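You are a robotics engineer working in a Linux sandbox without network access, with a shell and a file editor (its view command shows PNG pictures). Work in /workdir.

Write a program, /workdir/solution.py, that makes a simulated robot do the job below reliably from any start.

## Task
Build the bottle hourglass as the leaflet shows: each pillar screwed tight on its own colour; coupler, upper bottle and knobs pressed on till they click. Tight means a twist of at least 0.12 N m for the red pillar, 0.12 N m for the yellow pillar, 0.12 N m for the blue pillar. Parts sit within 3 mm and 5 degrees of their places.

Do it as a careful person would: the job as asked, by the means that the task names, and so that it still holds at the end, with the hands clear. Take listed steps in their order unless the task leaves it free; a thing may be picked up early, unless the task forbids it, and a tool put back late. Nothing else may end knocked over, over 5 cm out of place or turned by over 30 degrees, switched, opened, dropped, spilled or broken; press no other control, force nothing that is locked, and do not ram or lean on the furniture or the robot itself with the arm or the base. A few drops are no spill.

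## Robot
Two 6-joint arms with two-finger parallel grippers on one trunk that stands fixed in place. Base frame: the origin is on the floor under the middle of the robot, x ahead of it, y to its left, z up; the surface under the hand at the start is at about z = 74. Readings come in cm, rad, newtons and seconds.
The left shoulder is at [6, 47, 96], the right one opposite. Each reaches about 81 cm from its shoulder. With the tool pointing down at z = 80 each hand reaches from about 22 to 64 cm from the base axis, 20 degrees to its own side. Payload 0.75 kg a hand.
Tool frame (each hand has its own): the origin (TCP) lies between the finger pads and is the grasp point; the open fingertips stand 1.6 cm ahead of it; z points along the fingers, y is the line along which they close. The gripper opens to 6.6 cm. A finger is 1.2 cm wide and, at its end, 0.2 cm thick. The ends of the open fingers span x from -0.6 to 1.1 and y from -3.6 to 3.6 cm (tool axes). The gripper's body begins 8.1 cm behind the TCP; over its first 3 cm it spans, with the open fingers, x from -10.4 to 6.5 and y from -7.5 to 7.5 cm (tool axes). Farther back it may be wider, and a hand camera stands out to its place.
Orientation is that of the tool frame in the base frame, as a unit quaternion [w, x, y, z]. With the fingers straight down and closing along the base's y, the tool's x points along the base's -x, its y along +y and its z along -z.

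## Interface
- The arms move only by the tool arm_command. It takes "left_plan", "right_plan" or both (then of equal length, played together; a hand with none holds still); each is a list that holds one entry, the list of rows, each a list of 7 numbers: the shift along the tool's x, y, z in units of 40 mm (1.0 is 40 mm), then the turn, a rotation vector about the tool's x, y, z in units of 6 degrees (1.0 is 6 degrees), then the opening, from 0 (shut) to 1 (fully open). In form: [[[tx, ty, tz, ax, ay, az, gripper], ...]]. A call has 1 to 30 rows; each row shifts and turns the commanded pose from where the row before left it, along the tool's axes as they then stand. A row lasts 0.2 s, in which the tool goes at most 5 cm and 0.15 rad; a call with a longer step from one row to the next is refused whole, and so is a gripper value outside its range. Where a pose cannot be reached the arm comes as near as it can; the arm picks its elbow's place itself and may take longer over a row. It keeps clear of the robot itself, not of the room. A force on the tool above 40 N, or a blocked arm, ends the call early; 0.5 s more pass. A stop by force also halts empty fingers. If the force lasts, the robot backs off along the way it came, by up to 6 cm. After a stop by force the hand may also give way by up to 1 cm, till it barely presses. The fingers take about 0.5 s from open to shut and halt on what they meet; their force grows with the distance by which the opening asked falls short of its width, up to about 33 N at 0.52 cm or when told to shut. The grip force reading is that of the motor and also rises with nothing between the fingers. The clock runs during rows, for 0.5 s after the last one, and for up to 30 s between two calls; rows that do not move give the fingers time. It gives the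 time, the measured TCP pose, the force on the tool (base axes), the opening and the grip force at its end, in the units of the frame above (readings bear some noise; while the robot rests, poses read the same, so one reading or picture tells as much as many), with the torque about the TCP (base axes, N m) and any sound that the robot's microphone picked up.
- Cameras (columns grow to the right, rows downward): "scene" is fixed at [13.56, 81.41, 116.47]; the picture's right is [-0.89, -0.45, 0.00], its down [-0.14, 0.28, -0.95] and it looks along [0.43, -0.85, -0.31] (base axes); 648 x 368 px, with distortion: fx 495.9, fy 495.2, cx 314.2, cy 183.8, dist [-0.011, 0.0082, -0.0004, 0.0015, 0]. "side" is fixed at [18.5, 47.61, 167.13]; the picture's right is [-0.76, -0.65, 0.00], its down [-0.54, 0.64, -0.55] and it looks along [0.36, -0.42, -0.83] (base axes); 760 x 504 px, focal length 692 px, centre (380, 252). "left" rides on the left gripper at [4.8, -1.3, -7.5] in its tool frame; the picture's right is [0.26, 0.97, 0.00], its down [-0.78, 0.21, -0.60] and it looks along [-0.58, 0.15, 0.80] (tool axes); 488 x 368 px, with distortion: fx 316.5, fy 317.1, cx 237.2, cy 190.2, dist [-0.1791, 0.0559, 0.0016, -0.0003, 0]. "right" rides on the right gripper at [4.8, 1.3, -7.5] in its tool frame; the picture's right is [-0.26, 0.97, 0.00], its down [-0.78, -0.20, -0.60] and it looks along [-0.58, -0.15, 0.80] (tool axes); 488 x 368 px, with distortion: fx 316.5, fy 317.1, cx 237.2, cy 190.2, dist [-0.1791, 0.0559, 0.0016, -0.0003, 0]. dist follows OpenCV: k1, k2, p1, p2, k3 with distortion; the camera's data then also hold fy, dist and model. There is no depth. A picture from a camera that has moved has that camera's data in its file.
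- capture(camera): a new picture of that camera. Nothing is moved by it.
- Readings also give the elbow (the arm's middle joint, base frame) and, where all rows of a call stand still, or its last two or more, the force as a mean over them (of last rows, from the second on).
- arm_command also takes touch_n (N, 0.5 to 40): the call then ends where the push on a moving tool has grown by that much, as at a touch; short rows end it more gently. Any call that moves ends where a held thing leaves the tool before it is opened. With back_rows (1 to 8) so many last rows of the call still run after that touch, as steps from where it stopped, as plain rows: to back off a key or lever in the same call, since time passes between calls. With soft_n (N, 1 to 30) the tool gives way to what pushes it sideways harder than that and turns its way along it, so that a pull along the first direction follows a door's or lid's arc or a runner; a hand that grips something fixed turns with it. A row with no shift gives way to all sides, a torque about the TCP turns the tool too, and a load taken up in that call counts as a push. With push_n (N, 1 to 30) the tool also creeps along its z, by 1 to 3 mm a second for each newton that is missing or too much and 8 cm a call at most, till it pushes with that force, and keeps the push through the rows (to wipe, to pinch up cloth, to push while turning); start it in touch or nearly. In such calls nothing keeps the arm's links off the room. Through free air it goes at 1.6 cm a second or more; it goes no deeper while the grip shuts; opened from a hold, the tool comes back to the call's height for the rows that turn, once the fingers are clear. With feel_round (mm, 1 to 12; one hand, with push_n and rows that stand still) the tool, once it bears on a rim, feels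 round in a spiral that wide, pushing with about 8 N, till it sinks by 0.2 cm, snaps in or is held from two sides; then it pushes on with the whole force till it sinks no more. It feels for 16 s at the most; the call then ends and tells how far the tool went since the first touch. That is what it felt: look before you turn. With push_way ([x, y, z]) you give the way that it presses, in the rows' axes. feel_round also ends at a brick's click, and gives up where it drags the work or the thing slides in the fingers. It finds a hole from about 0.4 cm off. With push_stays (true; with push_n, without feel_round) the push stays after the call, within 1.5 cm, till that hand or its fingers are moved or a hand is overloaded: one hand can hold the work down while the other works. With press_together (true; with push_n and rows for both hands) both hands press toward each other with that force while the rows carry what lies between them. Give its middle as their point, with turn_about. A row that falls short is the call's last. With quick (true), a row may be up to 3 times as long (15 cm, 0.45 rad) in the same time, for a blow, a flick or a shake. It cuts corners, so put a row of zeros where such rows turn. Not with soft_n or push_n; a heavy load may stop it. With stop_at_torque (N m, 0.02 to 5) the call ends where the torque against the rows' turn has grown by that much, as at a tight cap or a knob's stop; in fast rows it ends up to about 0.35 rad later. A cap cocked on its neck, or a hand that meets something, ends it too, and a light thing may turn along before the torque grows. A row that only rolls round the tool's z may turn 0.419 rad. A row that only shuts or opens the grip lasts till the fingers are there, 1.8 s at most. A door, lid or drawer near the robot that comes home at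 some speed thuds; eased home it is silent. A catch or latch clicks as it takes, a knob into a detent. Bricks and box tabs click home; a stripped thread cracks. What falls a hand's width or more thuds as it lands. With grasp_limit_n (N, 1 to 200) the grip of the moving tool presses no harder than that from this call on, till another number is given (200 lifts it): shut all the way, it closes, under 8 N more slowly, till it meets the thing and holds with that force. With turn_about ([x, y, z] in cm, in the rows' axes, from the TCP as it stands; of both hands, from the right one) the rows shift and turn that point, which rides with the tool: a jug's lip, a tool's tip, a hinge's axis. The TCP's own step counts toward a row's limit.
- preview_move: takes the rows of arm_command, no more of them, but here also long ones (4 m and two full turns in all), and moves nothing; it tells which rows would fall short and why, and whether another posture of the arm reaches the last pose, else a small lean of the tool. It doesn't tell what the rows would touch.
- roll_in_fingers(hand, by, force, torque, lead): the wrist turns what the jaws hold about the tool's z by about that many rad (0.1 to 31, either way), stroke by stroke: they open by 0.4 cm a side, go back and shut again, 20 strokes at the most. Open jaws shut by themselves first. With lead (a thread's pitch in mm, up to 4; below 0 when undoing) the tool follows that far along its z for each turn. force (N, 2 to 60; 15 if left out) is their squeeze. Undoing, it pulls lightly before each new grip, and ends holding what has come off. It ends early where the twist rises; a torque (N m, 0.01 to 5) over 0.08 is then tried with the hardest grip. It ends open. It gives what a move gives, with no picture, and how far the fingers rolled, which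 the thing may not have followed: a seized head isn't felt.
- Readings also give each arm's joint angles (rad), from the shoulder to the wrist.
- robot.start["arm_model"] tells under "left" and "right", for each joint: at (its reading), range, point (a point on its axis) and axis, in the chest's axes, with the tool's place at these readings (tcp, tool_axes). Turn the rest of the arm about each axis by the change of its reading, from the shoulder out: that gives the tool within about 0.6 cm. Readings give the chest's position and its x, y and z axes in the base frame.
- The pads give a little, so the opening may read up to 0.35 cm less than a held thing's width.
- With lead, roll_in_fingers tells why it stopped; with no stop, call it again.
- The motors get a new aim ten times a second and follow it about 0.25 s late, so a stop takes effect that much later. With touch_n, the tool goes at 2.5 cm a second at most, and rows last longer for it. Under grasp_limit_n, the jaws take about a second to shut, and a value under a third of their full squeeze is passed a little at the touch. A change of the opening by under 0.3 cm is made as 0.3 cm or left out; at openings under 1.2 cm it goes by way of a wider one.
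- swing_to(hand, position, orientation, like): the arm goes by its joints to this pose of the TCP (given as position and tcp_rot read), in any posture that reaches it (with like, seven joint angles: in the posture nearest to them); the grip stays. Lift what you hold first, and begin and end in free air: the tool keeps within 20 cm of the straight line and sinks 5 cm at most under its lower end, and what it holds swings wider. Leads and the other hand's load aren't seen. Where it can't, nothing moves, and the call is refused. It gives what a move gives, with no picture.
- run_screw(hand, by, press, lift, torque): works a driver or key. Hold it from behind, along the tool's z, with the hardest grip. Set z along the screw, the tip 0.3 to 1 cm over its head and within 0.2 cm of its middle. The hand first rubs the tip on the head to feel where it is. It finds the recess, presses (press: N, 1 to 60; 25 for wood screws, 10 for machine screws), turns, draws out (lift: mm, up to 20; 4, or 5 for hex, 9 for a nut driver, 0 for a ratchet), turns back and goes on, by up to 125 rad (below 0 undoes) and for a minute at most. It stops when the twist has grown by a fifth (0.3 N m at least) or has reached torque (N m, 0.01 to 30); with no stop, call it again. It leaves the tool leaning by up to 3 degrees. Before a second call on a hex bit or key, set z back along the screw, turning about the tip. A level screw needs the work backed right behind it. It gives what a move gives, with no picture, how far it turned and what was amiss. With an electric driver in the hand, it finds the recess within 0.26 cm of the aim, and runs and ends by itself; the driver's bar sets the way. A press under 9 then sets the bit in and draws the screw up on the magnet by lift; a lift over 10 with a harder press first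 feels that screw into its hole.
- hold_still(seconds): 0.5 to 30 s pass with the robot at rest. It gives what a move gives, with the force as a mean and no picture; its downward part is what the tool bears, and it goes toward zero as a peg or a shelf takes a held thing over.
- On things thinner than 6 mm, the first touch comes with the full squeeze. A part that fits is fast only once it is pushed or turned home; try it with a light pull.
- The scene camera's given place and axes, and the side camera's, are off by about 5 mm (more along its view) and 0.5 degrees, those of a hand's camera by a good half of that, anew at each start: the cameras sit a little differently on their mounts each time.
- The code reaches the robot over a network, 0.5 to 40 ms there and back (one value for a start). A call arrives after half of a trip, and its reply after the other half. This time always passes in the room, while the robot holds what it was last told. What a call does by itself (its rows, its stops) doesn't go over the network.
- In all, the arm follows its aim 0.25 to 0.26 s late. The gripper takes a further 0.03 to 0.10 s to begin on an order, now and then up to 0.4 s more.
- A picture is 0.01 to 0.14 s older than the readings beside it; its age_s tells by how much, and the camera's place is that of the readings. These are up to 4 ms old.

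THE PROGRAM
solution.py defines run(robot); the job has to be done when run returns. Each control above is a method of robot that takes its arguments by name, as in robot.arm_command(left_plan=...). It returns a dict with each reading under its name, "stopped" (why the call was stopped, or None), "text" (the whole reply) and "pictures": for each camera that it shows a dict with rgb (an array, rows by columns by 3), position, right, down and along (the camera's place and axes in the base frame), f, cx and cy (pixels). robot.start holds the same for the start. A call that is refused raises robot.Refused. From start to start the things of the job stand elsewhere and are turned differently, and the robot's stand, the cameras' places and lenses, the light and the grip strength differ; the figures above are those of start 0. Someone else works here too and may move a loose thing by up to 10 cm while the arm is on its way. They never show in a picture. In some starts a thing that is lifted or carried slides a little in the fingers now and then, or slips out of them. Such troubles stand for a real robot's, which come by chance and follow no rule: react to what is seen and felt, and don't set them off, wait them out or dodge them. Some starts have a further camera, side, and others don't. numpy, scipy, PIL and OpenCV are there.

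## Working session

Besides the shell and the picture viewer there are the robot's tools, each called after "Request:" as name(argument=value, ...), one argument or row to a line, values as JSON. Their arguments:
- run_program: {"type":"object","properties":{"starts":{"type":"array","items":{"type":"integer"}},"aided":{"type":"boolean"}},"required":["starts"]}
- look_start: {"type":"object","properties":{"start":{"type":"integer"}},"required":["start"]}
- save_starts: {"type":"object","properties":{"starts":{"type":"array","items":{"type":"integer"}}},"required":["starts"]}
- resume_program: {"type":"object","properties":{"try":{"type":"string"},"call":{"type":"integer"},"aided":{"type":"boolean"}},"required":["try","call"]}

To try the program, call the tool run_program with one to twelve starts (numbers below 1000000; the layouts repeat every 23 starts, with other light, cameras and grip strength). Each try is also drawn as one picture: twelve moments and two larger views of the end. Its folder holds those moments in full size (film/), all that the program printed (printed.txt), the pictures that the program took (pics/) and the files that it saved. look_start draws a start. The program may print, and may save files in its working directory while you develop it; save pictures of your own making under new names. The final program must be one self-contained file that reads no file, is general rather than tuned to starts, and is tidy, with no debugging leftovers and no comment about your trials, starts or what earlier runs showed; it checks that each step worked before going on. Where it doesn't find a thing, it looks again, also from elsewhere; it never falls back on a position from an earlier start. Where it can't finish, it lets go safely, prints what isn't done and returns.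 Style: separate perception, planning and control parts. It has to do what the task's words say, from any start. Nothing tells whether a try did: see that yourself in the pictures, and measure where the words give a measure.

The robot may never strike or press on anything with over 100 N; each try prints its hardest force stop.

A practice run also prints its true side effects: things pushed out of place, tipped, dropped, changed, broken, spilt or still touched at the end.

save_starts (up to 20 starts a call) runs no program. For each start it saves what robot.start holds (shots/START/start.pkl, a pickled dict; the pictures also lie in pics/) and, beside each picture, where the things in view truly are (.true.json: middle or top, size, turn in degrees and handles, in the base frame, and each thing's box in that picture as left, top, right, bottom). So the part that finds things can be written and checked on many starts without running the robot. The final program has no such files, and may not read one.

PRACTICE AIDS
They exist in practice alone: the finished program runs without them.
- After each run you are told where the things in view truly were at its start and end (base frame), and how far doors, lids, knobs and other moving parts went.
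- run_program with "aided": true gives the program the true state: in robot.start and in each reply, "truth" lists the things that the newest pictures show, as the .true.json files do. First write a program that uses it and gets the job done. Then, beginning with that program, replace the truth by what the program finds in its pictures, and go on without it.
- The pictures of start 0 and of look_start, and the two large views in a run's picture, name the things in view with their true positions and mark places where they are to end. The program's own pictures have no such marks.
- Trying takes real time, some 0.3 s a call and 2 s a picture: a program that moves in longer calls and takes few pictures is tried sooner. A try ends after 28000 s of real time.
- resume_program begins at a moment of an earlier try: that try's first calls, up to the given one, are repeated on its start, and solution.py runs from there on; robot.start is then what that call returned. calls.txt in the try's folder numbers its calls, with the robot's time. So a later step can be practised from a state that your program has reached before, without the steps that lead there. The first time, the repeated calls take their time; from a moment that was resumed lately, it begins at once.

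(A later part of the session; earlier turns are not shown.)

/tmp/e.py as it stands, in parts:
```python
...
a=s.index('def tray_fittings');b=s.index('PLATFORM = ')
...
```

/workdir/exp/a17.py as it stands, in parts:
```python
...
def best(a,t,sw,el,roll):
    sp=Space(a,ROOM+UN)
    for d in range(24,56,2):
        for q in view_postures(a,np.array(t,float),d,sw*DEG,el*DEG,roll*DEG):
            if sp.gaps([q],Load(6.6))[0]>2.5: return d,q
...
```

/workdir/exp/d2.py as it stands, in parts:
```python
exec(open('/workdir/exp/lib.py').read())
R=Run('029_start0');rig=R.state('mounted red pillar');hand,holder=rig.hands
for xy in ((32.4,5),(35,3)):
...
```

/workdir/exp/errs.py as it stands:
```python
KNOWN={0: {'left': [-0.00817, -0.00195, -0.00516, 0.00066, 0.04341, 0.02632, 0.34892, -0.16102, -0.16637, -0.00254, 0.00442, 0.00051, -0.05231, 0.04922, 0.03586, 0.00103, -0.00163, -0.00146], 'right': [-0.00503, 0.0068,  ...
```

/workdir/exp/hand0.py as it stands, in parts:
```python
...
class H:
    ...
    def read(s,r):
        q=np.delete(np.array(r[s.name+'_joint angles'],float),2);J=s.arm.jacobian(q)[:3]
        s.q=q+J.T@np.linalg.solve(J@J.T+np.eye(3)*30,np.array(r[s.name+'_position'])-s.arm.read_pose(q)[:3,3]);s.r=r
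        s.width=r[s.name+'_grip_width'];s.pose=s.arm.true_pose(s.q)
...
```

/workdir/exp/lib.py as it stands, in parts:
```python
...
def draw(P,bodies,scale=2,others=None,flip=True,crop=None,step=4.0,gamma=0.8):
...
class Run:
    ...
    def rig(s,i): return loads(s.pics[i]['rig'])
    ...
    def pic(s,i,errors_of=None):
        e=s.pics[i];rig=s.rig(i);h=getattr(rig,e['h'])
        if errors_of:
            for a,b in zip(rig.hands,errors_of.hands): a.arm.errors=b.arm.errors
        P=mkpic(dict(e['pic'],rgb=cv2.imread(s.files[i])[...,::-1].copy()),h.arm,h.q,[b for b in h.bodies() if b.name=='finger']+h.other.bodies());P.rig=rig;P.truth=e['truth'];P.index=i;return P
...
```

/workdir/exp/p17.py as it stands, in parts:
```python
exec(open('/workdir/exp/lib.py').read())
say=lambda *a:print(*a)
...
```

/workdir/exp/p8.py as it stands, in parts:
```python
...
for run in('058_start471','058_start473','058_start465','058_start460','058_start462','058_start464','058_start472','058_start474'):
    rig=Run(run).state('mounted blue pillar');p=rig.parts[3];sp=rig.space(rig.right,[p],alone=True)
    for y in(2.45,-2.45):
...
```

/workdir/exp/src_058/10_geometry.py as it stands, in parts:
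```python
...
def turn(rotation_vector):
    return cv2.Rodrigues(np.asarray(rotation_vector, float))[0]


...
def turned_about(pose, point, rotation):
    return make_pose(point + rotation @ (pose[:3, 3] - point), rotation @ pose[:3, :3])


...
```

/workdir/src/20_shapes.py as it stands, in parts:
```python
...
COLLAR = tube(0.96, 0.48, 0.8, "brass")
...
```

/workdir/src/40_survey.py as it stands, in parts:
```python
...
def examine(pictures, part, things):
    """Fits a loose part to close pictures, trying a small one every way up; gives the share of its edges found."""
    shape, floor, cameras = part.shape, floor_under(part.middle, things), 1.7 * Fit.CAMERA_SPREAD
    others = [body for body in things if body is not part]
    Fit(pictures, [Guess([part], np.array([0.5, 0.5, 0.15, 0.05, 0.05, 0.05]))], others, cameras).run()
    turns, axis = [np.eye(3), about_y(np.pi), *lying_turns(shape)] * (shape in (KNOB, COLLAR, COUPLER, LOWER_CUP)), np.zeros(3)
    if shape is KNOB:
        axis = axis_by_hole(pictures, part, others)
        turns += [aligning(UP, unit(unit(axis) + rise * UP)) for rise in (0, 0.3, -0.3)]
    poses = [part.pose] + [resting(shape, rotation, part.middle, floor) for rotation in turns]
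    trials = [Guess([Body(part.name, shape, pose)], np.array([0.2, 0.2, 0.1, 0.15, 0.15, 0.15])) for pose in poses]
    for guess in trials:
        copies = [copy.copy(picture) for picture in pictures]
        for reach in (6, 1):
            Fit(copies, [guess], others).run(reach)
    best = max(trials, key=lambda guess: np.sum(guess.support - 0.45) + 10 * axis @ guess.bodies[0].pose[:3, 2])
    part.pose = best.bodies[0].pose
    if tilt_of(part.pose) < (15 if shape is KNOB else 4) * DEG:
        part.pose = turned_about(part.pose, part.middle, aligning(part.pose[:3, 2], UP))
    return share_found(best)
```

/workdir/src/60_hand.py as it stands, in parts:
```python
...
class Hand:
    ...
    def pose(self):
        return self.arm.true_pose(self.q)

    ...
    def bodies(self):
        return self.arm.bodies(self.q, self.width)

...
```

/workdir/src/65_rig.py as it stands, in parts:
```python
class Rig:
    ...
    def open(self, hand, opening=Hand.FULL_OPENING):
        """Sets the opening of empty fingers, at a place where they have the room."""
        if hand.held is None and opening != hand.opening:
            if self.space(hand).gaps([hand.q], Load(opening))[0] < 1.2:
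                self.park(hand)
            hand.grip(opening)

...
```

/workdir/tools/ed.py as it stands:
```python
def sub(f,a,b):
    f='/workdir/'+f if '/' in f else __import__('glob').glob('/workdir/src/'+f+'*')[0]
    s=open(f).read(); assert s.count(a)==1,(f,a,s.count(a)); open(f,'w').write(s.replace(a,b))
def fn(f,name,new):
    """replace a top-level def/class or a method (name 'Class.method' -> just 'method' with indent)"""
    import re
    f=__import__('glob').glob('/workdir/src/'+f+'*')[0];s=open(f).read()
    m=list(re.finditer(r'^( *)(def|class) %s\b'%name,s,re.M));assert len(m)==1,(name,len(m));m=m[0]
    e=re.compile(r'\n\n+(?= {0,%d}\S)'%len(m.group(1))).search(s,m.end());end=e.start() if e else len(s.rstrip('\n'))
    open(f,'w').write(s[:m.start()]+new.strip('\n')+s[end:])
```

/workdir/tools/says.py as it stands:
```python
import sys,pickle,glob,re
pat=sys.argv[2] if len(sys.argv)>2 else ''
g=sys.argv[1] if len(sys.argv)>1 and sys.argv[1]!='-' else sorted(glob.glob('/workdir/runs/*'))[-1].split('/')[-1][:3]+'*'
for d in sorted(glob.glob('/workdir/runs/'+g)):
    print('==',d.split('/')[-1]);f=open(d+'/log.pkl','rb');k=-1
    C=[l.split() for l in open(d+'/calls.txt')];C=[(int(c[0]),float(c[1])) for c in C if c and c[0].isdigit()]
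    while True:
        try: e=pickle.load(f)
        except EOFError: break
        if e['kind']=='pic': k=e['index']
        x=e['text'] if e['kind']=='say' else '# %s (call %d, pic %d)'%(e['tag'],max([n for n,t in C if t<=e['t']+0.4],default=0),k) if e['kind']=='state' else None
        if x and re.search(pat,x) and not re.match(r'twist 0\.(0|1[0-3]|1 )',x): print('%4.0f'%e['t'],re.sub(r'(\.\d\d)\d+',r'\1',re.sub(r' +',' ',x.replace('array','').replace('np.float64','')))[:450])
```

View /workdir/v/a.png

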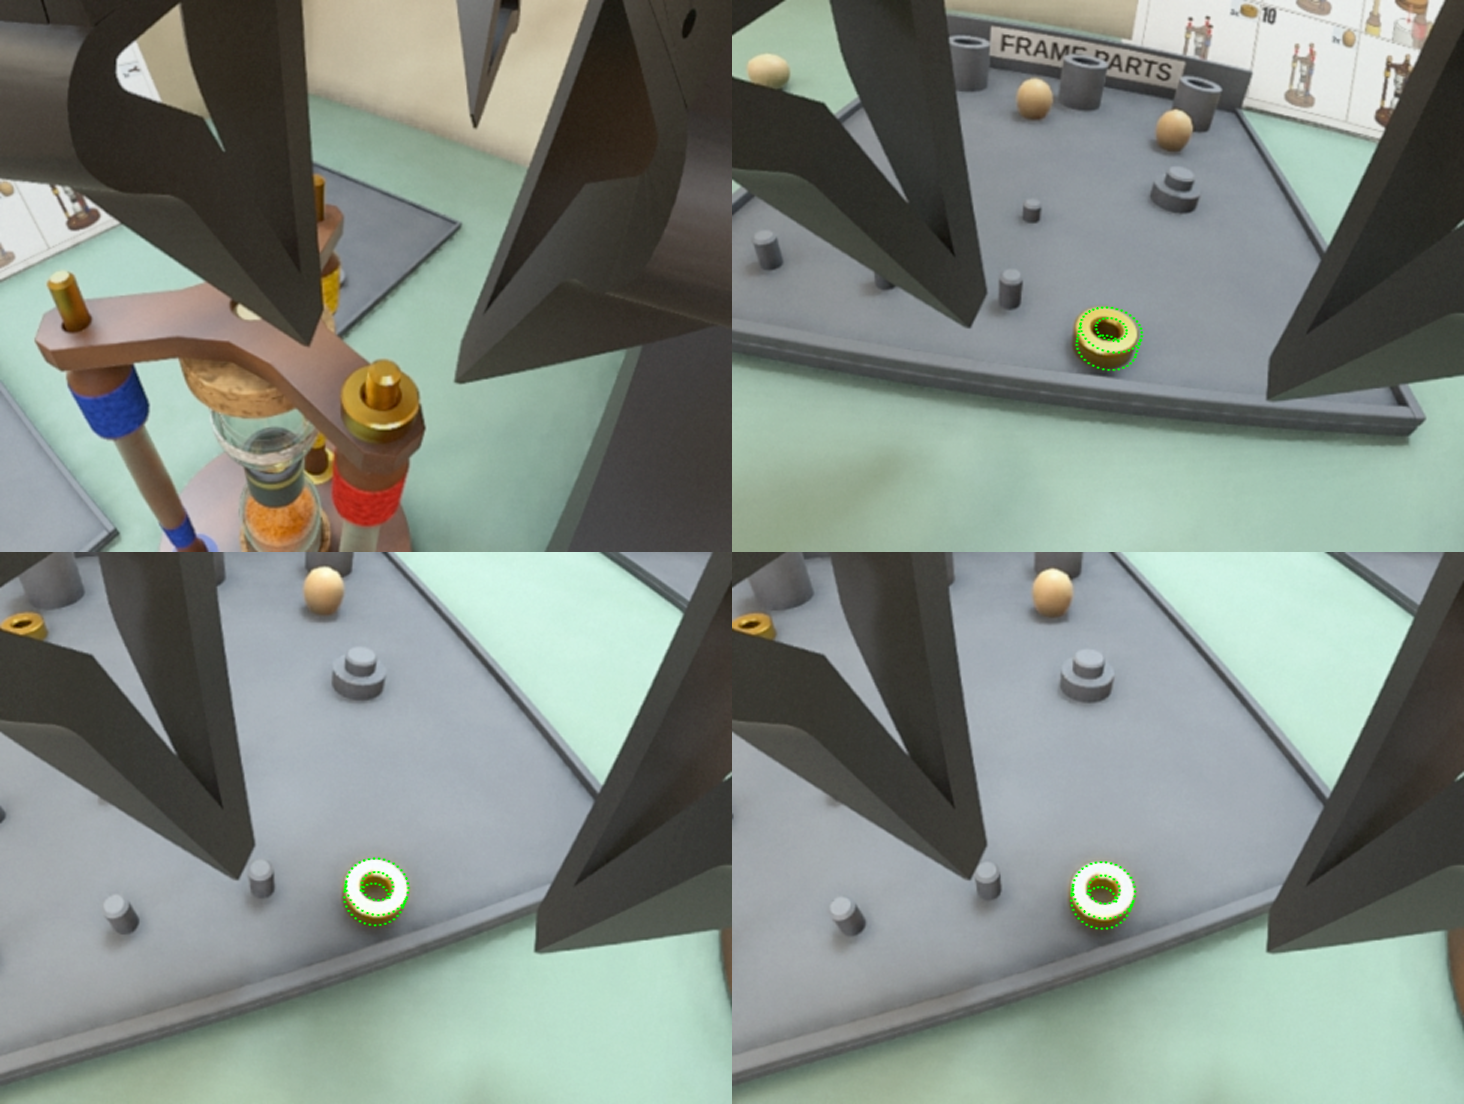

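```bash
cd /workdir; python - <<'E'
exec(open('/workdir/tools/ed.py').read())
sub('40','''    part.pose = best.bodies[0].pose
    if tilt_of''','''    part.pose = best.bodies[0].pose
    if shape is COLLAR and part.pose[2, 2] < 0:
        part.pose = turned_about(part.pose, part.middle, turn(np.pi * part.pose[:3, 0]))
    if tilt_of''')
E
cat > exp/p18.py <<'E'
exec(open('/workdir/exp/lib.py').read())
R=Run('060_start694')
I=[i for i,p in enumerate(R.pics) if 197<p['t']<290];print([(i,round(R.pics[i]['t']),R.pics[i]['h'][0]) for i in I])
ims=[]
for i in I[:12]:
    P=R.pic(i);rig=R.rig(i+1);ims.append(draw(P,[b for b in rig.things if b.name in('red pillar','foot','blue pillar')],1,rig.things))
    cv2.putText(ims[-1],str(i),(5,20),0,0.7,(0,0,255),2)
while len(ims)%3: ims.append(ims[0]*0)
cv2.imwrite('v/a.png',np.vstack([np.hstack(ims[k:k+3]) for k in range(0,len(ims),3)]))
E
python exp/p18.py
```

```text
[(48, 200, 'l'), (49, 203, 'l'), (50, 206, 'l'), (51, 207, 'l'), (52, 208, 'l'), (53, 209, 'l'), (54, 212, 'l'), (55, 215, 'l'), (56, 222, 'l'), (57, 225, 'l'), (58, 234, 'l'), (59, 241, 'r'), (60, 247, 'r'), (61, 247, 'l'), (62, 263, 'l'), (63, 270, 'l'), (64, 277, 'r'), (65, 283, 'r'), (66, 283, 'l')]
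```

View /workdir/v/a.png

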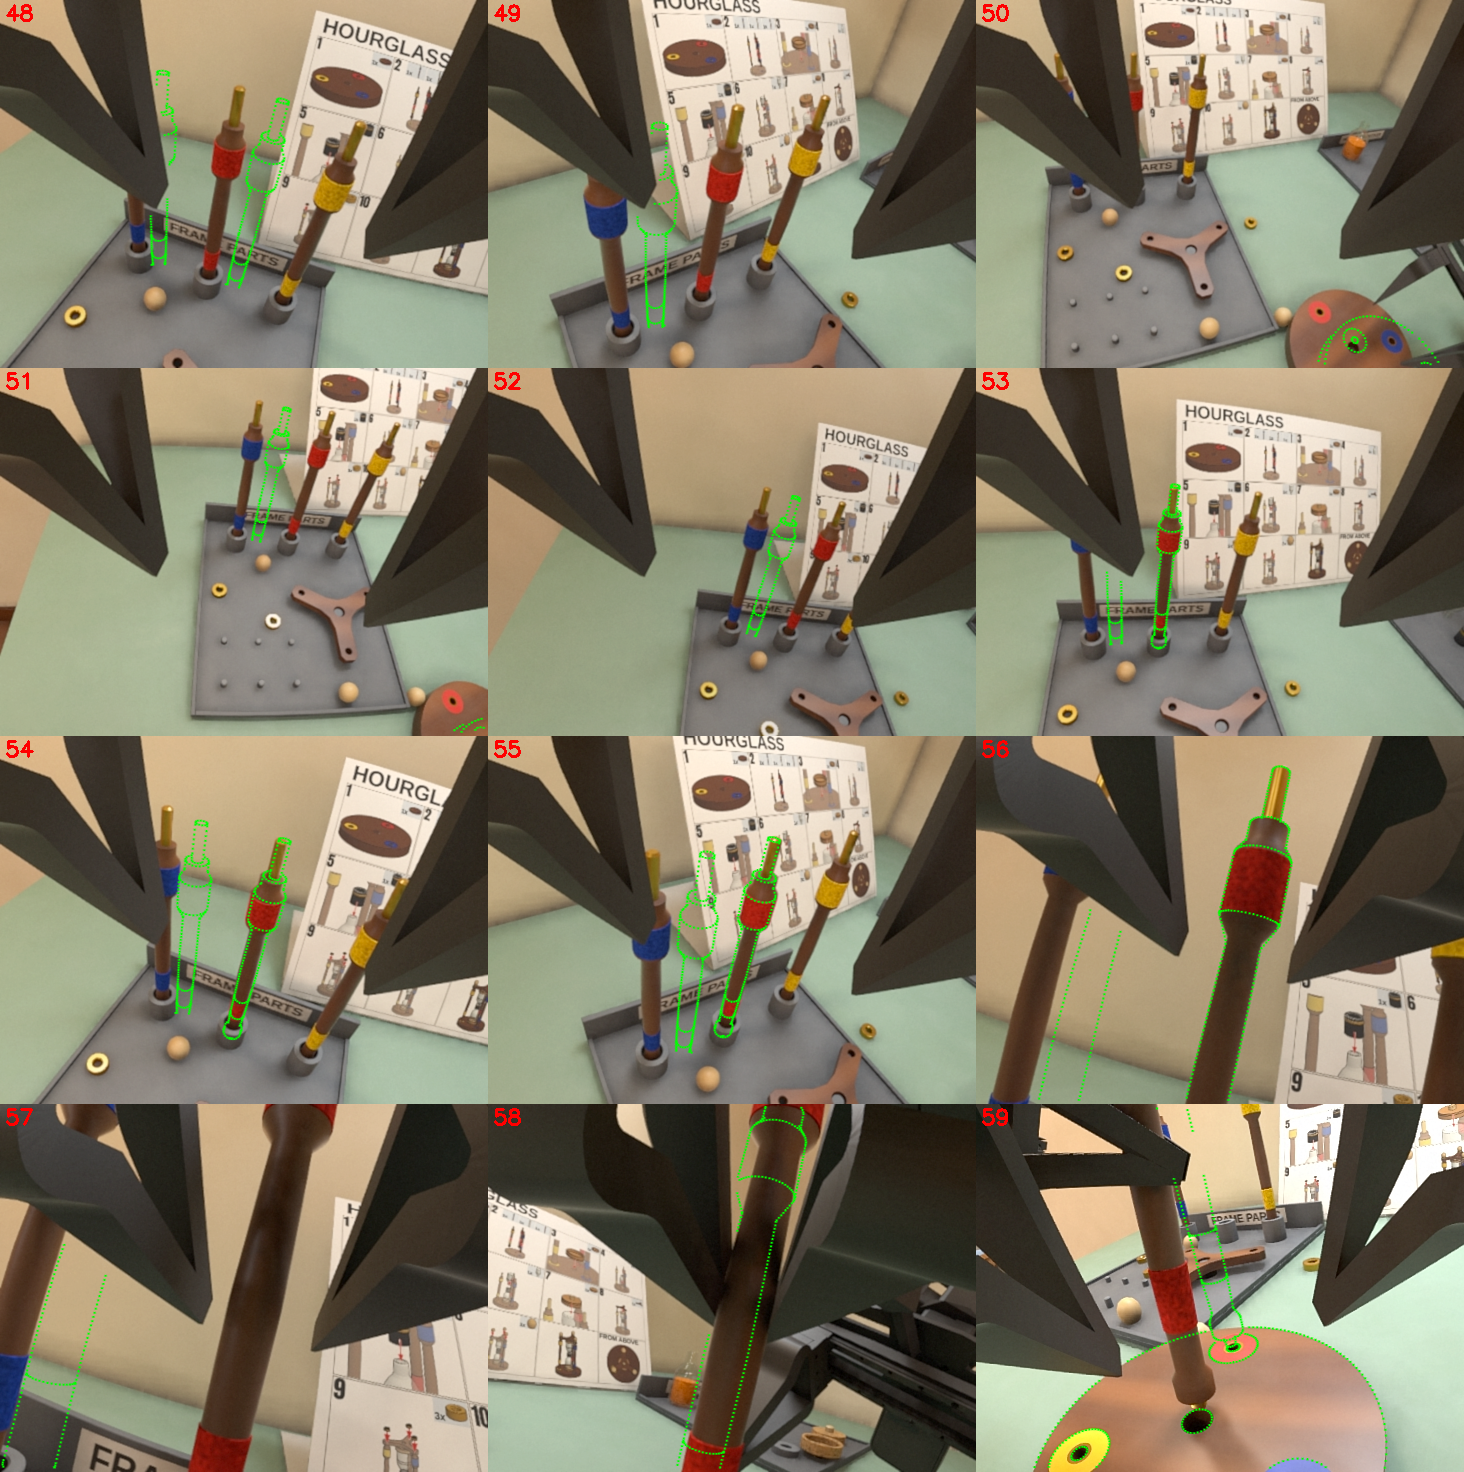

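```bash
cd /workdir; cat src/35_calibration.py; cat > exp/p18.py <<'E'
exec(open('/workdir/exp/lib.py').read())
R=Run('060_start694')
I=[i for i,p in enumerate(R.pics) if 85<p['t']<201]
ims=[]
for i in I:
    P=R.pic(i);rig=R.rig(i+1);print(i,round(R.pics[i]['t']),R.pics[i]['h'][0],(rig.left.arm.errors).round(3)[:15],rig.foot.pose[:2,3],len(rig.calibration.places));ims.append(cv2.resize(draw(P,[rig.foot],1,rig.things),None,fx=0.75,fy=0.75))
    cv2.putText(ims[-1],str(i),(5,20),0,0.7,(0,0,255),2)
while len(ims)%4: ims.append(ims[0]*0)
cv2.imwrite('v/a.png',np.vstack([np.hstack(ims[k:k+4]) for k in range(0,len(ims),4)]))
E
python exp/p18.py | cut -c1-190
```

```text
def paint_spots(picture, colour, height):
    """The middles of the patches of a paint that are about as large as a ring on the foot."""
    hue, saturation, value = cv2.split(cv2.cvtColor(picture.rgb.astype(np.uint8), cv2.COLOR_RGB2HSV))
    mask = {"red": ((hue < 5) | (hue > 168)) & (saturation > 90) & (value > 90),
            "yellow": (hue > 19) & (hue < 36) & (saturation > 100) & (value > 120),
            "blue": (hue > 103) & (hue < 135) & (saturation > 60) & (value > 60)}[colour]
    for contour in cv2.findContours(mask.astype(np.uint8), cv2.RETR_EXTERNAL, cv2.CHAIN_APPROX_NONE)[0]:
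        if len(contour) > 15:
            middle, radius = cv2.minEnclosingCircle(picture.on_level(contour, height)[:, :2].astype(np.float32))
            if 1.0 < radius < 2.1:
                yield np.array([*middle, TABLE])


def find_foot(picture, others):
    """The foot's pose as this picture shows it, from any two of its coloured rings, or None."""
    spots = [list(paint_spots(picture, colour, TABLE + FOOT.height)) for colour in PILLAR_COLOURS]
    best, camera = (0.55, None, picture.camera), picture.camera
    for i, j in ((0, 1), (1, 2), (2, 0)):
        side = PILLAR_SPOTS[j] - PILLAR_SPOTS[i]
        for a, b in itertools.product(spots[i], spots[j]):
            if abs(np.linalg.norm(b - a) / np.linalg.norm(side) - 1) < 0.15 and best[0] < 0.8:
                rotation = about_z(heading(b - a) - heading(side))
                middle = (a + b) / 2 - rotation[:, :2] @ (PILLAR_SPOTS[i] + side / 2)
                foot, picture.camera = Body("foot", FOOT, make_pose(middle, rotation)), camera
                guess = Guess([foot], STILL)
                for _ in range(2):
                    Fit([picture], [guess], others, Calibration.LOOSE).run(reach=3)
                if len(guess.support) > 80 and guess.support.mean() > best[0]:
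                    best = guess.support.mean(), foot.pose, picture.camera
    picture.camera = best[2]
    return best[1]


class Calibration:
    """Learns the errors of both arms, and the foot's place, from where the cameras see the foot.

    The foot gets a new place whenever it may have moved.
    """

    LOOSE = np.array([3.0] * 3 + [4 * DEG] * 3)
    NOISE = np.array([0.04] * 3 + [0.08 * DEG] * 3)

    def __init__(self, arms):
        self.arms, self.sightings, self.places = arms, [], []

    @property
    def foot_pose(self):
        return make_pose([*self.places[-1][:2], TABLE], about_z(self.places[-1][2]))

    def new_place(self, pose):
        self.places.append(np.array([*pose[:2, 3], heading(pose[:, 0])]))

    def add(self, picture, frame, others):
        """Takes in a picture whose camera has been fitted to the frame, the bodies fixed on the foot."""
        guess = Guess(frame, STILL)
        fit = Fit([picture], [guess], others, self.LOOSE).run(reach=0)
        if guess.support.sum() < 60 or guess.support.mean() < 0.5:
            return False
        arm, q, given = picture.arm, picture.q, picture.given
        camera = arm.true_camera(q, given)
        slopes = np.zeros((6, len(self.arms), len(arm.errors)))
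        slopes[:, self.arms.index(arm)] = np.transpose([
            difference(arm.true_camera(q, given, arm.errors + 1e-4 * change), camera) / 1e-4
            for change in np.eye(len(arm.errors))])
        weight = np.linalg.inv(fit.covariance[6:, 6:] + np.diag(self.NOISE ** 2))
        self.sightings.append((arm, q, given, inverse(frame[0].pose) @ picture.camera,
                               slopes.reshape(6, -1), weight, len(self.places) - 1))
        for _ in range(4):
            self.improve()
        return True

    def improve(self):
        """One Gauss-Newton step over all sightings, in which those that disagree count little."""
        errors = np.concatenate([arm.errors for arm in self.arms])
        prior = np.tile(ArmModel.ERROR_SPREAD, len(self.arms)) ** -2
        normal = np.diag(np.r_[prior, np.full(3 * len(self.places), 0.01)])
        gradient, self.surprises = np.r_[prior * errors, np.zeros(3 * len(self.places))], []
        for arm, q, given, seen, slopes, weight, place in self.sightings:
            x, y, yaw = self.places[place]
            measured = make_pose([x, y, TABLE], about_z(yaw)) @ seen
            miss = difference(arm.true_camera(q, given), measured)
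            moves = np.zeros((6, len(self.places), 3))
            moves[:, place] = np.c_[np.eye(6, 2), np.r_[np.cross(UP, measured[:3, 3] - [x, y, 0]), UP]]
            jacobian = np.c_[slopes, -moves.reshape(6, -1)]
            self.surprises.append(np.sqrt(miss @ weight @ miss))
            weighted = jacobian.T @ weight / max(1.0, self.surprises[-1] / 4)
            normal, gradient = normal + weighted @ jacobian, gradient + weighted @ miss
        step = -np.linalg.solve(normal, gradient)
        for arm, values in zip(self.arms, np.split(errors + step[:len(errors)], len(self.arms))):
            arm.errors = values
        self.places = list(self.places + step[len(errors):].reshape(-1, 3))
30 86 r [-0.01  0.   -0.01 -0.1  -0.04 -0.02 -0.   -0.   -0.03  0.    0.01  0.    0.4  -0.35  0.08] [47.75 -6.72] 2
31 87 r [-0.01  0.   -0.01 -0.1  -0.04 -0.02 -0.   -0.   -0.03  0.    0.01  0.    0.4  -0.35  0.08] [47.75 -6.72] 2
32 98 r [-0.01  0.   -0.01 -0.1  -0.04 -0.02 -0.   -0.   -0.03  0.    0.01  0.    0.4  -0.35  0.08] [47.64 -6.79] 2
33 100 r [-0.01  0.   -0.01 -0.1  -0.04 -0.02 -0.   -0.   -0.03  0.    0.01  0.    0.4  -0.35  0.08] [32.49  3.92] 2
34 119 r [-0.01  0.   -0.01 -0.1  -0.04 -0.02 -0.   -0.   -0.03  0.    0.01  0.    0.4  -0.35  0.08] [32.35  3.64] 3
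35 121 r [-0.01  0.   -0.01 -0.1  -0.04 -0.02 -0.   -0.   -0.03  0.    0.01  0.    0.4  -0.35  0.08] [32.48  3.69] 3
36 124 l [-0.01  0.   -0.01 -0.1  -0.04 -0.02 -0.   -0.   -0.07  0.    0.01  0.    0.41 -0.39  0.12] [36.45  4.78] 4
37 130 l [-0.02  0.   -0.01 -0.1  -0.04 -0.02 -0.   -0.   -0.06  0.    0.01  0.    0.36 -0.42  0.17] [36.66  4.91] 4
38 134 l [-0.02 -0.   -0.01 -0.1  -0.04 -0.02 -0.   -0.   -0.04  0.    0.01  0.    0.34 -0.41  0.22] [36.85  5.03] 4
39 138 l [-0.03 -0.   -0.01 -0.1  -0.04 -0.01 -0.   -0.   -0.09  0.    0.01  0.    0.29 -0.39  0.23] [37.01  5.13] 4
40 147 l [-0.03 -0.   -0.01 -0.1  -0.05 -0.02 -0.   -0.   -0.12  0.    0.01  0.    0.3  -0.35  0.23] [37.32  5.42] 4
41 157 l [-0.04 -0.   -0.01 -0.1  -0.04 -0.01 -0.   -0.   -0.16  0.    0.01  0.    0.3  -0.34  0.23] [37.47  5.52] 4
42 166 r [-0.04 -0.   -0.01 -0.1  -0.04 -0.01 -0.   -0.   -0.16  0.    0.01  0.    0.3  -0.34  0.23] [32.49  3.71] 5
43 169 r [-0.04 -0.   -0.01 -0.1  -0.04 -0.01 -0.   -0.   -0.16  0.    0.01  0.    0.3  -0.34  0.23] [32.52  3.78] 5
44 173 r [-0.04 -0.   -0.01 -0.1  -0.04 -0.01 -0.   -0.   -0.16  0.    0.01  0.    0.3  -0.34  0.23] [32.55  3.77] 5
45 178 r [-0.04 -0.   -0.01 -0.1  -0.04 -0.01 -0.   -0.   -0.16  0.    0.01  0.    0.3  -0.34  0.23] [32.66  3.79] 5
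46 186 r [-0.04 -0.   -0.01 -0.1  -0.04 -0.01  0.   -0.   -0.16  0.    0.01  0.    0.3  -0.34  0.23] [32.71  3.78] 5
47 197 r [-0.04 -0.   -0.01 -0.1  -0.04 -0.01  0.   -0.   -0.16  0.    0.01  0.    0.3  -0.34  0.23] [32.75  3.76] 5
48 200 l [-0.04 -0.   -0.01 -0.1  -0.04 -0.01  0.   -0.   -0.16  0.    0.01  0.    0.3  -0.34  0.23] [32.75  3.76] 5
```

View /workdir/v/a.png

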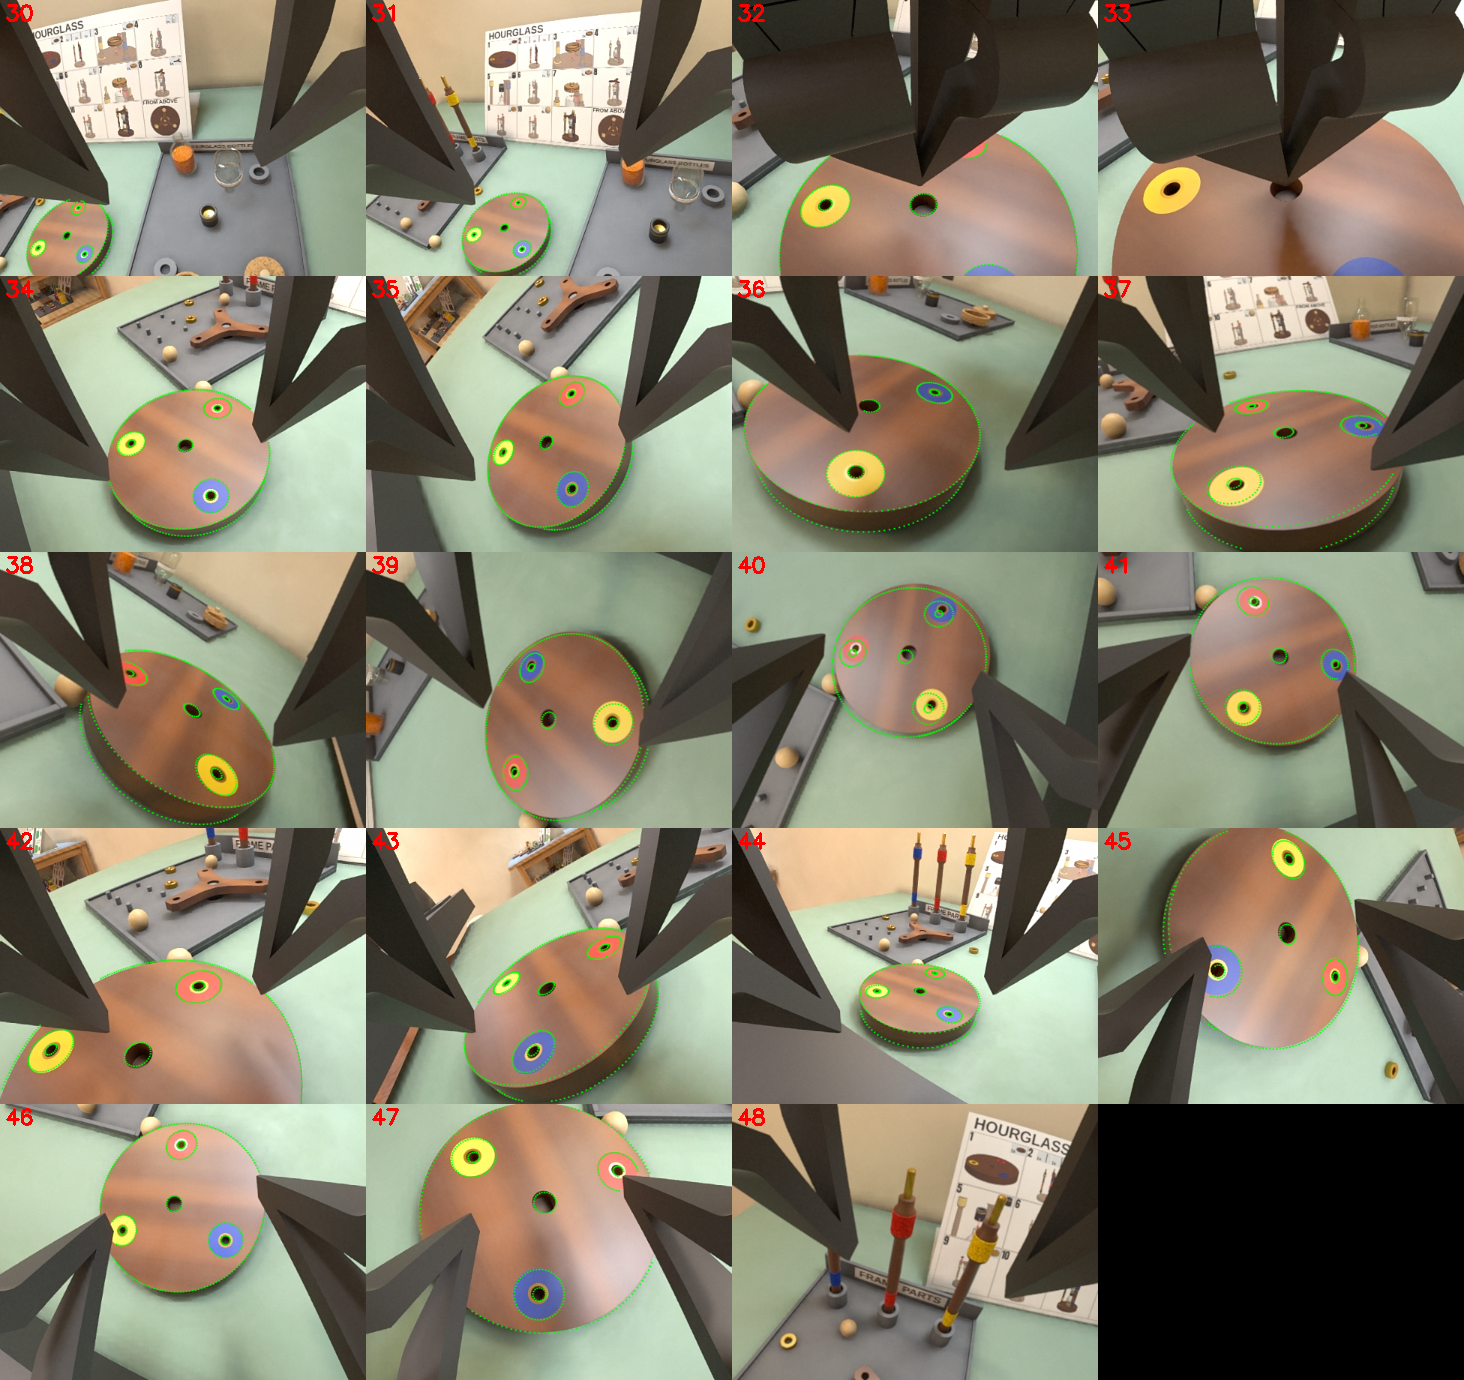

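```bash
cd /workdir; python tools/says.py '060*' '^.*foot \[' | cut -c1-170; for s in 698 706 711 705; do python tools/says.py 060_start$s | grep -B7 -A3 "cannot be seated" | cut -c1-150 | head -24; echo; done
```

```text
== 060_start693
 207 foot [32.43 3.33] [1. 2. 2. 5. 1. 2. 1. 1. 1. 2. 1. 1. 2. 2. 3. 1. 2. 1. 3. 1. 3. 2. 2. 2. 1. 1. 1. 1.]
== 060_start694
 197 foot [32.75 3.76] [1. 2. 2. 2. 1. 3. 1. 1. 1. 2. 2. 1. 1. 2. 1. 1. 1. 2. 1. 1. 4. 2. 2. 1. 1. 1. 1. 1.]
== 060_start697
 197 foot [29.21 3.5 ] [1. 3. 2. 3. 3. 2. 1. 2. 3. 2. 2. 3. 2. 2. 5. 3. 2. 3. 3. 3. 4. 2. 4. 3. 4. 4. 3.]
== 060_start698
 208 foot [30.2 2.67] [2. 2. 1. 2. 3. 2. 2. 1. 1. 1. 1. 2. 2. 1. 2. 1. 1. 2. 2. 1. 1. 1. 3. 2. 1. 1. 1. 2.]
== 060_start699
 193 foot [32.48 5.53] [1. 1. 2. 3. 2. 1. 2. 1. 2. 2. 1. 1. 2. 2. 3. 1. 2. 1. 1. 2. 2. 1. 2. 2. 1. 1. 2. 1.]
== 060_start700
 197 foot [32.06 4.76] [1. 2. 2. 1. 2. 1. 1. 1. 1. 1. 1. 1. 2. 1. 1. 1. 1. 1. 2. 2. 2. 2. 1. 2. 1. 1. 2. 1.]
== 060_start702
 211 foot [33.06 2.17] [1. 1. 1. 1. 2. 2. 1. 1. 1. 1. 2. 2. 1. 1. 2. 1. 1. 1. 1. 1. 1. 2. 1. 2. 2. 1. 2. 2.]
== 060_start705
 213 foot [32.95 4.24] [1. 2. 1. 2. 2. 1. 1. 2. 1. 1. 2. 1. 2. 2. 1. 1. 1. 1. 1. 2. 2. 1. 2. 2. 1. 2. 1.]
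== 060_start706
 230 foot [31.02 5.02] [3. 3. 2. 3. 2. 2. 2. 1. 3. 1. 1. 2. 2. 3. 2. 3. 4. 2. 2. 2. 4. 2. 3. 3. 3. 4. 2. 6. 2. 2.]
== 060_start707
 201 foot [31.07 4.76] [1. 1. 2. 1. 2. 2. 1. 1. 1. 1. 1. 1. 2. 1. 1. 2. 2. 1. 1. 1. 5. 2. 2. 1. 1. 1. 1. 2.]
== 060_start709
 199 foot [28.91 0.34] [2. 4. 2. 2. 6. 3. 1. 1. 2. 1. 3. 3. 3. 2. 7. 3. 1. 4. 7. 6. 7. 4. 4. 4. 3. 5. 5. 5.]
== 060_start711
 200 foot [29.26 3.39] [1. 1. 2. 2. 2. 2. 1. 0. 1. 2. 2. 1. 1. 2. 1. 1. 2. 1. 1. 2. 2. 1. 2. 2. 1. 1. 1. 1.]
 767 TRUTH blue pillar [] []
 767 # mounted blue pillar (call 573, pic 122)
 774 neighbours [('tray f', 715, 0.68, ([-0.06, -0.14, 0.27])), ('upper ', 197, 0.79, ([ 0.22, -0.12, 0.08]))]
 790 took lower cup 0.38 0.4 24 0.73
 800 find_in_fingers 0.32
 800 sight [(30, 0.67), (328, 0.39)]
 800 bring [-0.35 0.27 0.79 -0.4 -0.23 -0. ]
 814 RETRY the lower cup cannot be seated as it is held
 823 neighbours []
 837 took lower cup 0.28 0.4 30 0.84
 845 find_in_fingers 0.49

 725 TRUTH blue pillar [] []
 725 # mounted blue pillar (call 540, pic 112)
 733 neighbours [('tray f', 333, 0.79, ([ 1.39, 0.24, -0.34]))]
 749 took lower cup 0.37 0.4 24 0.61
 758 find_in_fingers 0.35
 758 sight [(104, 0.81), (282, 0.47)]
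 758 bring [ 0.29 -0.3 0.51 -0.24 0.05 -0. ]
 770 RETRY the lower cup cannot be seated as it is held
 776 neighbours [('tray f', 633, 0.52, ([-0.19, -0.01, 0.11]))]
 795 took lower cup 0.28 0.4 24 0.54
 801 find_in_fingers 0.32
 801 sight [(97, 0.8), (298, 0.4)]
 801 bring [ 0.24 0.32 0.4 -0.21 -0.06 -0. ]
 813 RETRY the lower cup cannot be seated as it is held
 820 neighbours [('tray f', 594, 0.45, ([-0.09, 0.03, 0.04]))]
 836 RETRY something keeps the fingers from the lower cup
 851 neighbours [('tray f', 486, 0.36, ([-0.38, -0.08, -0.12]))]

 706 TRUTH blue pillar [] []
 706 # mounted blue pillar (call 533, pic 111)
 714 neighbours [('tray f', 392, 0.72, ([-0.12, -0.28, 0.01]))]
 732 took lower cup 0.33 0.4 24 0.64
 745 find_in_fingers 0.32
 745 sight [(80, 0.71), (282, 0.64)]
 745 bring [ 0. -0.29 0.41 -0.23 -0.09 0. ]
 755 RETRY the lower cup cannot be seated as it is held
 762 neighbours []
 776 took lower cup 0.3 0.4 30 0.86
 781 sight [(92, 0.78), (284, 0.75)]

 953 TRUTH coupler [] []
 953 # mounted coupler (call 695, pic 148)
 964 neighbours [('tray f', 529, 0.81, ([-0.06, 0.16, 0.07]))]
 973 took empty bottle 4.18 4.2 60 0.99
 980 find_in_fingers 0.39
 980 sight [(186, 0.79), (528, 0.46)]
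 980 bring [ 0.63 0.9 1.2 -0.31 0.17 -0. ]
 995 RETRY the empty bottle cannot be seated as it is held
1021 neighbours []
1037 took empty bottle 4.22 4.2 40 0.82
1046 sight [(9, 0.63), (532, 0.72)]
```

```bash
cd /workdir; cat src/60_hand.py
```

```text
# ======================================================================================
# Control
# ======================================================================================

class Setback(Exception):
    """A move did not go as planned; the step that made it may be tried again."""


class NoWay(Setback):
    """A move was not begun, since no free way was found for it."""


class Refusal(Setback):
    """The robot did not take a move."""


class JointPlay:
    """How the soft joints trail their aims: they sag, and friction holds them within a band."""

    STIFFNESS = np.array([80, 250, 230, 55, 72, 20])
    # Per joint, in mrad: a constant, the sag per N m, the friction and its rise per N m; then a
    # further constant and friction that hold only round the present posture.
    TYPICAL = np.array([[0, 0, 4.8, 0, 0, 0], [0, 2.92, 2.8, 1.37, 0, 0], [0, 2.5, 5, 1, 0, 0],
                        [0, 25, 2.4, 4, 0, 0], [1, 7, 2.5, 2, 0, 0], [0, 0, 4.3, 0, 0, 0]]) / 1000
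    SPREAD = np.array([[1, 1, 2, 1, 1, 1.5], [2, 0.3, 2, 0.3, 2, 1.5], [2, 0.4, 2.5, 0.4, 2, 1.5],
                       [1, 15, 1, 4, 5, 3], [2, 3, 1, 2, 3, 2], [1, 1, 1.5, 1, 2, 2]]) / 1000
    NOISE = np.array([1.5, 1.8, 2, 5, 4, 5]) / 1000

    def __init__(self, arm):
        self.arm = arm
        self.terms = self.TYPICAL.copy()
        self.covariance = np.array([np.diag(row ** 2) for row in self.SPREAD])

    def features(self, q, way, exerted=0):
        torques, ones = self.arm.gravity_torques(q), np.ones(6)
        return np.c_[ones, torques, -way, -way * np.abs(torques - exerted), ones, -way]

    def aim_for(self, q, way, force=(0, 0, 0)):
        """The aim that brings the joints to q, moving this way, with the hand exerting a force."""
        exerted = self.arm.jacobian(q)[:3].T @ force / 100
        return q - np.sum(self.features(q, way, exerted) * self.terms, axis=1) + exerted / self.STIFFNESS

    def learn(self, q, aim, runs):
        """Takes in the end of a free move, with the signed lengths of the joints' last runs."""
        kept = np.r_[np.ones(4), np.full(2, 0.97 * np.exp(-np.abs(runs).max()))]
        self.terms *= kept
        for j, features in enumerate(self.features(q, np.sign(runs))):
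            covariance = self.covariance[j] * np.outer(kept, kept) + np.diag((1 - kept ** 2) * self.SPREAD[j] ** 2)
            surprise, spread = q[j] - aim[j] - features @ self.terms[j], covariance @ features
            noise = self.NOISE[j] ** 2 + (0.008 * np.exp(-abs(runs[j]) / 0.005)) ** 2 + (surprise / 4) ** 2
            self.terms[j] += spread * surprise / (features @ spread + noise)
            self.covariance[j] = covariance - np.outer(spread, spread) / (features @ spread + noise)


class Hand:
    """Moves one hand to true poses, making up for its arm's sag and friction."""

    FULL_OPENING = 6.6

    def __init__(self, robot, name, start):
        self.robot, self.name = robot, name
        self.arm = ArmModel(name, start)
        self.play = JointPlay(self.arm)
        self.opening = self.FULL_OPENING
        self.way = np.zeros(6)
        self.other = self.held = self.hold = None
        self.gripped, self.attempts, self.way_out, self.heard = 0.0, 0, [], ""
        self.take_readings(start)
        self.aim = self.play.aim_for(self.q, self.way)
        self.goal = self.q

    @property
    def pose(self):
        return self.arm.true_pose(self.q)

    @property
    def load(self):
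        if self.held is None:
            return Load(self.opening)
        return Load(self.width, self.held.shape, self.hold, max(tilt_of(self.held.pose), self.held.lean) + 0.1)

    @property
    def clicked(self):
        return "snap" in self.heard or "click" in self.heard

    def bodies(self):
        return self.arm.bodies(self.q, self.width)

    def take_readings(self, reply):
        """The position reading is finer than the joint readings and is used to sharpen them."""
        q = np.delete(np.array(reply[self.name + "_joint angles"], float), 2)
        jacobian = self.arm.jacobian(q)[:3]
        miss = np.array(reply[self.name + "_position"]) - self.arm.read_pose(q)[:3, 3]
        self.q = q + jacobian.T @ np.linalg.solve(jacobian @ jacobian.T + 30 * np.eye(3), miss)
        self.width = reply[self.name + "_grip_width"]
        self.force = np.array(reply[self.name + "_wrist_force"])
        self.twist = reply[self.name + "_wrist_torque"][2]
        self.reply = reply
        if self.held is not None:
            self.held.pose = self.pose @ self.hold

    def call(self, control, **arguments):
        try:
            self.take_readings(control(**arguments))
        except self.robot.Refused as refusal:
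            raise Refusal(f"the {self.name} arm refused a move: {refusal}") from refusal
        self.other.take_readings(self.reply)
        self.heard += str(self.reply.get("heard", ""))
        if self.reply["stopped"]:
            for hand in (self, self.other):
                hand.aim = hand.goal = hand.q
        for hand in (self, self.other):
            if hand.held is not None and hand.width < max(hand.gripped - 0.6, 0.4 * hand.gripped):
                lost, hand.held = hand.held, None
                lost.pose = resting(lost.shape, np.eye(3), lost.middle, TABLE)
                raise Setback(f"the {lost.name} slipped out of the fingers")
        if self.reply["stopped"]:
            raise Setback(f"the {self.name} arm was {self.reply['stopped']}")
        if "out of reach" in self.reply["text"]:
            self.aim, self.goal = self.play.aim_for(self.q, self.way), self.q
            raise Setback(f"the {self.name} arm fell short")

    def play_aims(self, aims, **options):
        """Sends joint aims as rows, one each."""
        for first in range(0, len(aims), 30):
            rows = []
            for aim in aims[first:first + 30]:
                step = inverse(self.arm.read_pose(self.aim)) @ self.arm.read_pose(aim)
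                rows.append([*step[:3, 3] / 4, *turn_vector(step[:3, :3]) / (6 * DEG),
                             self.opening / self.FULL_OPENING])
                self.aim = aim
            self.call(self.robot.arm_command, **{self.name + "_plan": [np.array(rows).tolist()]}, **options)

    def swing(self, route):
        """Goes through postures by the joints, in free air.

        Rows keep it to that way. The robot's own swing, which may take another, is used for the last bit alone:
        it sets the aim anew.
        """
        stops, q = [self.goal, *route[:-1]], route[-1]
        travel = q - stops[-1]
        stops += [q - 0.3 * travel / np.abs(travel).max()] if np.abs(travel).max() > 0.5 else []
        if len(stops) > 1:
            self.follow([p for a, b in zip(stops, stops[1:]) for p in np.linspace(a, b, int(np.abs(b - a).max() / 0.06) + 2)[1:]], 4.0)
            self.check_posture()
        aim = self.play.aim_for(q, np.sign(travel))
        pose = self.arm.read_pose(aim)
        try:
            self.call(self.robot.swing_to, hand=self.name, position=pose[:3, 3].tolist(), like=np.insert(aim, 2, 0).tolist(),
                      orientation=np.roll(Rotation.from_matrix(pose[:3, :3]).as_quat(), 1).tolist())
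        except Refusal:
            self.play_aims(self.paced(list(np.linspace(self.aim, aim, 8)), 3.0))
        self.aim, self.goal, self.way = aim, q, np.sign(travel)
        self.check_posture()
        self.play.learn(self.q, self.aim, travel)

    def check_posture(self):
        if np.abs(self.q - self.goal)[[0, 1, 2, 4]].max() > 0.15:
            self.aim, self.goal = self.arm.nearest_reading(self.arm.read_pose(self.aim), self.q), self.q
            raise Setback(f"the {self.name} arm did not reach its posture")

    def follow(self, postures, pace=2.5, force=None):
        """Goes through postures at a pace in cm a row; a move without force teaches the model of the play."""
        aims, last, run = [self.aim], self.q, np.zeros(6)
        for q in postures:
            way = np.where(np.abs(q - last) > 0.001, np.sign(q - last), self.way)
            run = np.where(way == self.way, run, 0) + np.abs(q - last)
            self.way, last = way, q
            aims.append(self.play.aim_for(q, way, np.zeros(3) if force is None else force))
        self.play_aims(self.paced(aims, pace))
        self.goal = postures[-1]
        if force is None:
            self.play.learn(self.q, self.aim, self.way * run)

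    def paced(self, aims, pace):
        """Spreads a chain of aims over rows that keep to the pace."""
        poses = [self.arm.read_pose(aim) for aim in aims]
        steps = [difference(b, a) for a, b in zip(poses, poses[1:])]
        rows = [max(np.linalg.norm(s[:3]) / pace, np.linalg.norm(s[3:]) / 0.13, np.abs(b - a).max() / 0.22, 0.01)
                for s, a, b in zip(steps, aims, aims[1:])]
        times = np.r_[0, np.cumsum(rows)]
        ticks = np.linspace(0, times[-1], int(np.ceil(times[-1])) + 1)[1:]
        return list(np.array([np.interp(ticks, times, column) for column in np.transpose(aims)]).T)

    def move(self, *poses, **options):
        """Goes along straight lines through poses."""
        postures = self.arm.line(self.goal, poses, 0.3)
        if postures is None:
            raise Setback(f"the {self.name} arm cannot follow the line")
        self.follow(postures, **options)

    def poses_at(self, postures, motion=np.eye(4)):
        return [motion @ self.arm.true_pose(q) for q in postures]

    def go_in(self, way_out, motion=np.eye(4)):
        """Enters a tight spot backwards along the postures of a way out, which has moved by a motion."""
        self.way_out = self.poses_at(way_out, motion)
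        self.move(*self.way_out[::-1], pace=1.0)

    def withdraw(self):
        """Leaves a tight spot by the way that was laid down for it."""
        if self.way_out:
            nearest = np.argmin([np.linalg.norm(pose[:3, 3] - self.pose[:3, 3]) for pose in self.way_out])
            offset = self.pose @ inverse(self.way_out[nearest])
            self.goal = self.q
            self.move(*[offset @ pose for pose in self.way_out[min(nearest + 1, len(self.way_out) - 1):]], pace=1.0)
            self.way_out = []

    def home_in(self, pose, tolerance):
        """Corrects the hand's place, if need be twice."""
        for _ in range(2):
            if np.linalg.norm((self.pose - pose)[:3, 3]) > tolerance:
                self.goal = self.q
                self.move(pose, pace=0.6)

    def stirring(self, point):
        """The slight turn about a point of the hand that keeps all joints running while it sinks by 1 cm.

        A joint that barely moves sticks, and the hand then neither finds its way nor gives.
        """
        jacobian = self.arm.jacobian(self.q)
        jacobian[:3] += np.cross(jacobian[3:].T, self.pose[:3, :3] @ point).T
        turns = np.array(list(itertools.product(*np.outer([0.03, 0.03, 0.06], np.linspace(-1, 1, 7)))))
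        runs = np.c_[np.tile(-UP, (len(turns), 1)), turns] @ np.linalg.inv(jacobian).T
        doubts = np.linalg.norm(jacobian[:2], axis=0) * 0.004 * np.exp(-np.abs(runs) / 0.01)
        return turns[np.argmin(np.sum(doubts ** 2, axis=1) + turns ** 2 @ [0.8, 0.8, 0.2])]

    def land(self, pose, point, depth):
        """Brings a point of the hand straight down through its place at a pose, and on by a depth.

        It halts just over that place and, if it has strayed, comes down anew.
        """
        spot, stir = transform(pose, point), self.stirring(point)
        poses = [shifted(turned_about(pose, spot, turn(stir * min(drop, 0.2))), -drop * UP)
                 for drop in (-0.85, -0.55, -0.22, 0.1, depth)]
        for left in reversed(range(5)):
            for stretch, pace in ((poses[:1], 0.8), (poses[1:3], 0.4)):
                self.goal = self.q
                self.move(*stretch, pace=pace)
            stray = (transform(self.pose, point) - spot) * [1, 1, 0]
            say('land', stray, transform(self.pose, point)[2] - spot[2])
            if np.linalg.norm(stray) < 0.09 or not left:
                break
            poses = [shifted(pose, -0.4 * stray) for pose in poses]
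        self.move(*poses[3:], pace=0.5, force=np.zeros(3))

    def work_in(self, pose, point, force, sway):
        """Pushes down at a pose with a force, swaying about a point of the hand."""
        spot, stir = transform(pose, point), self.stirring(point)
        self.goal = self.q
        self.move(*[turned_about(pose, spot, turn(stir * sway * side)) for side in (-1, 1, 0)], pace=0.5, force=-force * UP)

    def push(self, pose, force):
        """Pushes straight down at a pose with a force."""
        q = self.arm.nearest_reading(inverse(self.arm.stand(self.arm.errors)) @ pose, self.q) - self.arm.errors[:6]
        self.way = np.clip(self.arm.jacobian(q)[:3].T @ (-force * UP) / 30, -1, 1)
        self.play_aims(self.paced([self.aim, self.play.aim_for(q, self.way, -force * UP)], 0.4))
        self.goal = self.q

    def relax(self):
        """Lets the joints' aims go back to where the hand stands."""
        self.way, self.goal = np.zeros(6), self.q
        self.play_aims(self.paced([self.aim, self.play.aim_for(self.q, self.way)], 0.8))

    def roll(self, angles):
        """Turns the wrist about the fingers' direction, by one angle a row."""
        self.play_aims([self.aim - np.r_[np.zeros(5), self.arm.side * angle] for angle in np.cumsum(angles)])
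        self.goal = np.r_[self.goal[:5], self.q[5]]

    def roll_to(self, angle):
        """Turns the wrist to an angle from its middle."""
        way = angle + self.arm.side * self.aim[5]
        count = int(abs(way) / 0.4) + 1
        self.roll(np.full(count, way / count))

    def grip(self, opening, limit=200):
        self.opening = float(np.clip(opening, 0, self.FULL_OPENING))
        self.play_aims([self.aim] * (3 if limit > 100 else 5), grasp_limit_n=limit)

    def shoot(self):
        data = self.robot.capture(camera=self.name)["pictures"][self.name]
        fingers = [body for body in self.bodies() if body.name == "finger"]
        return Picture(data, self.arm, self.q, fingers + self.other.bodies())
```

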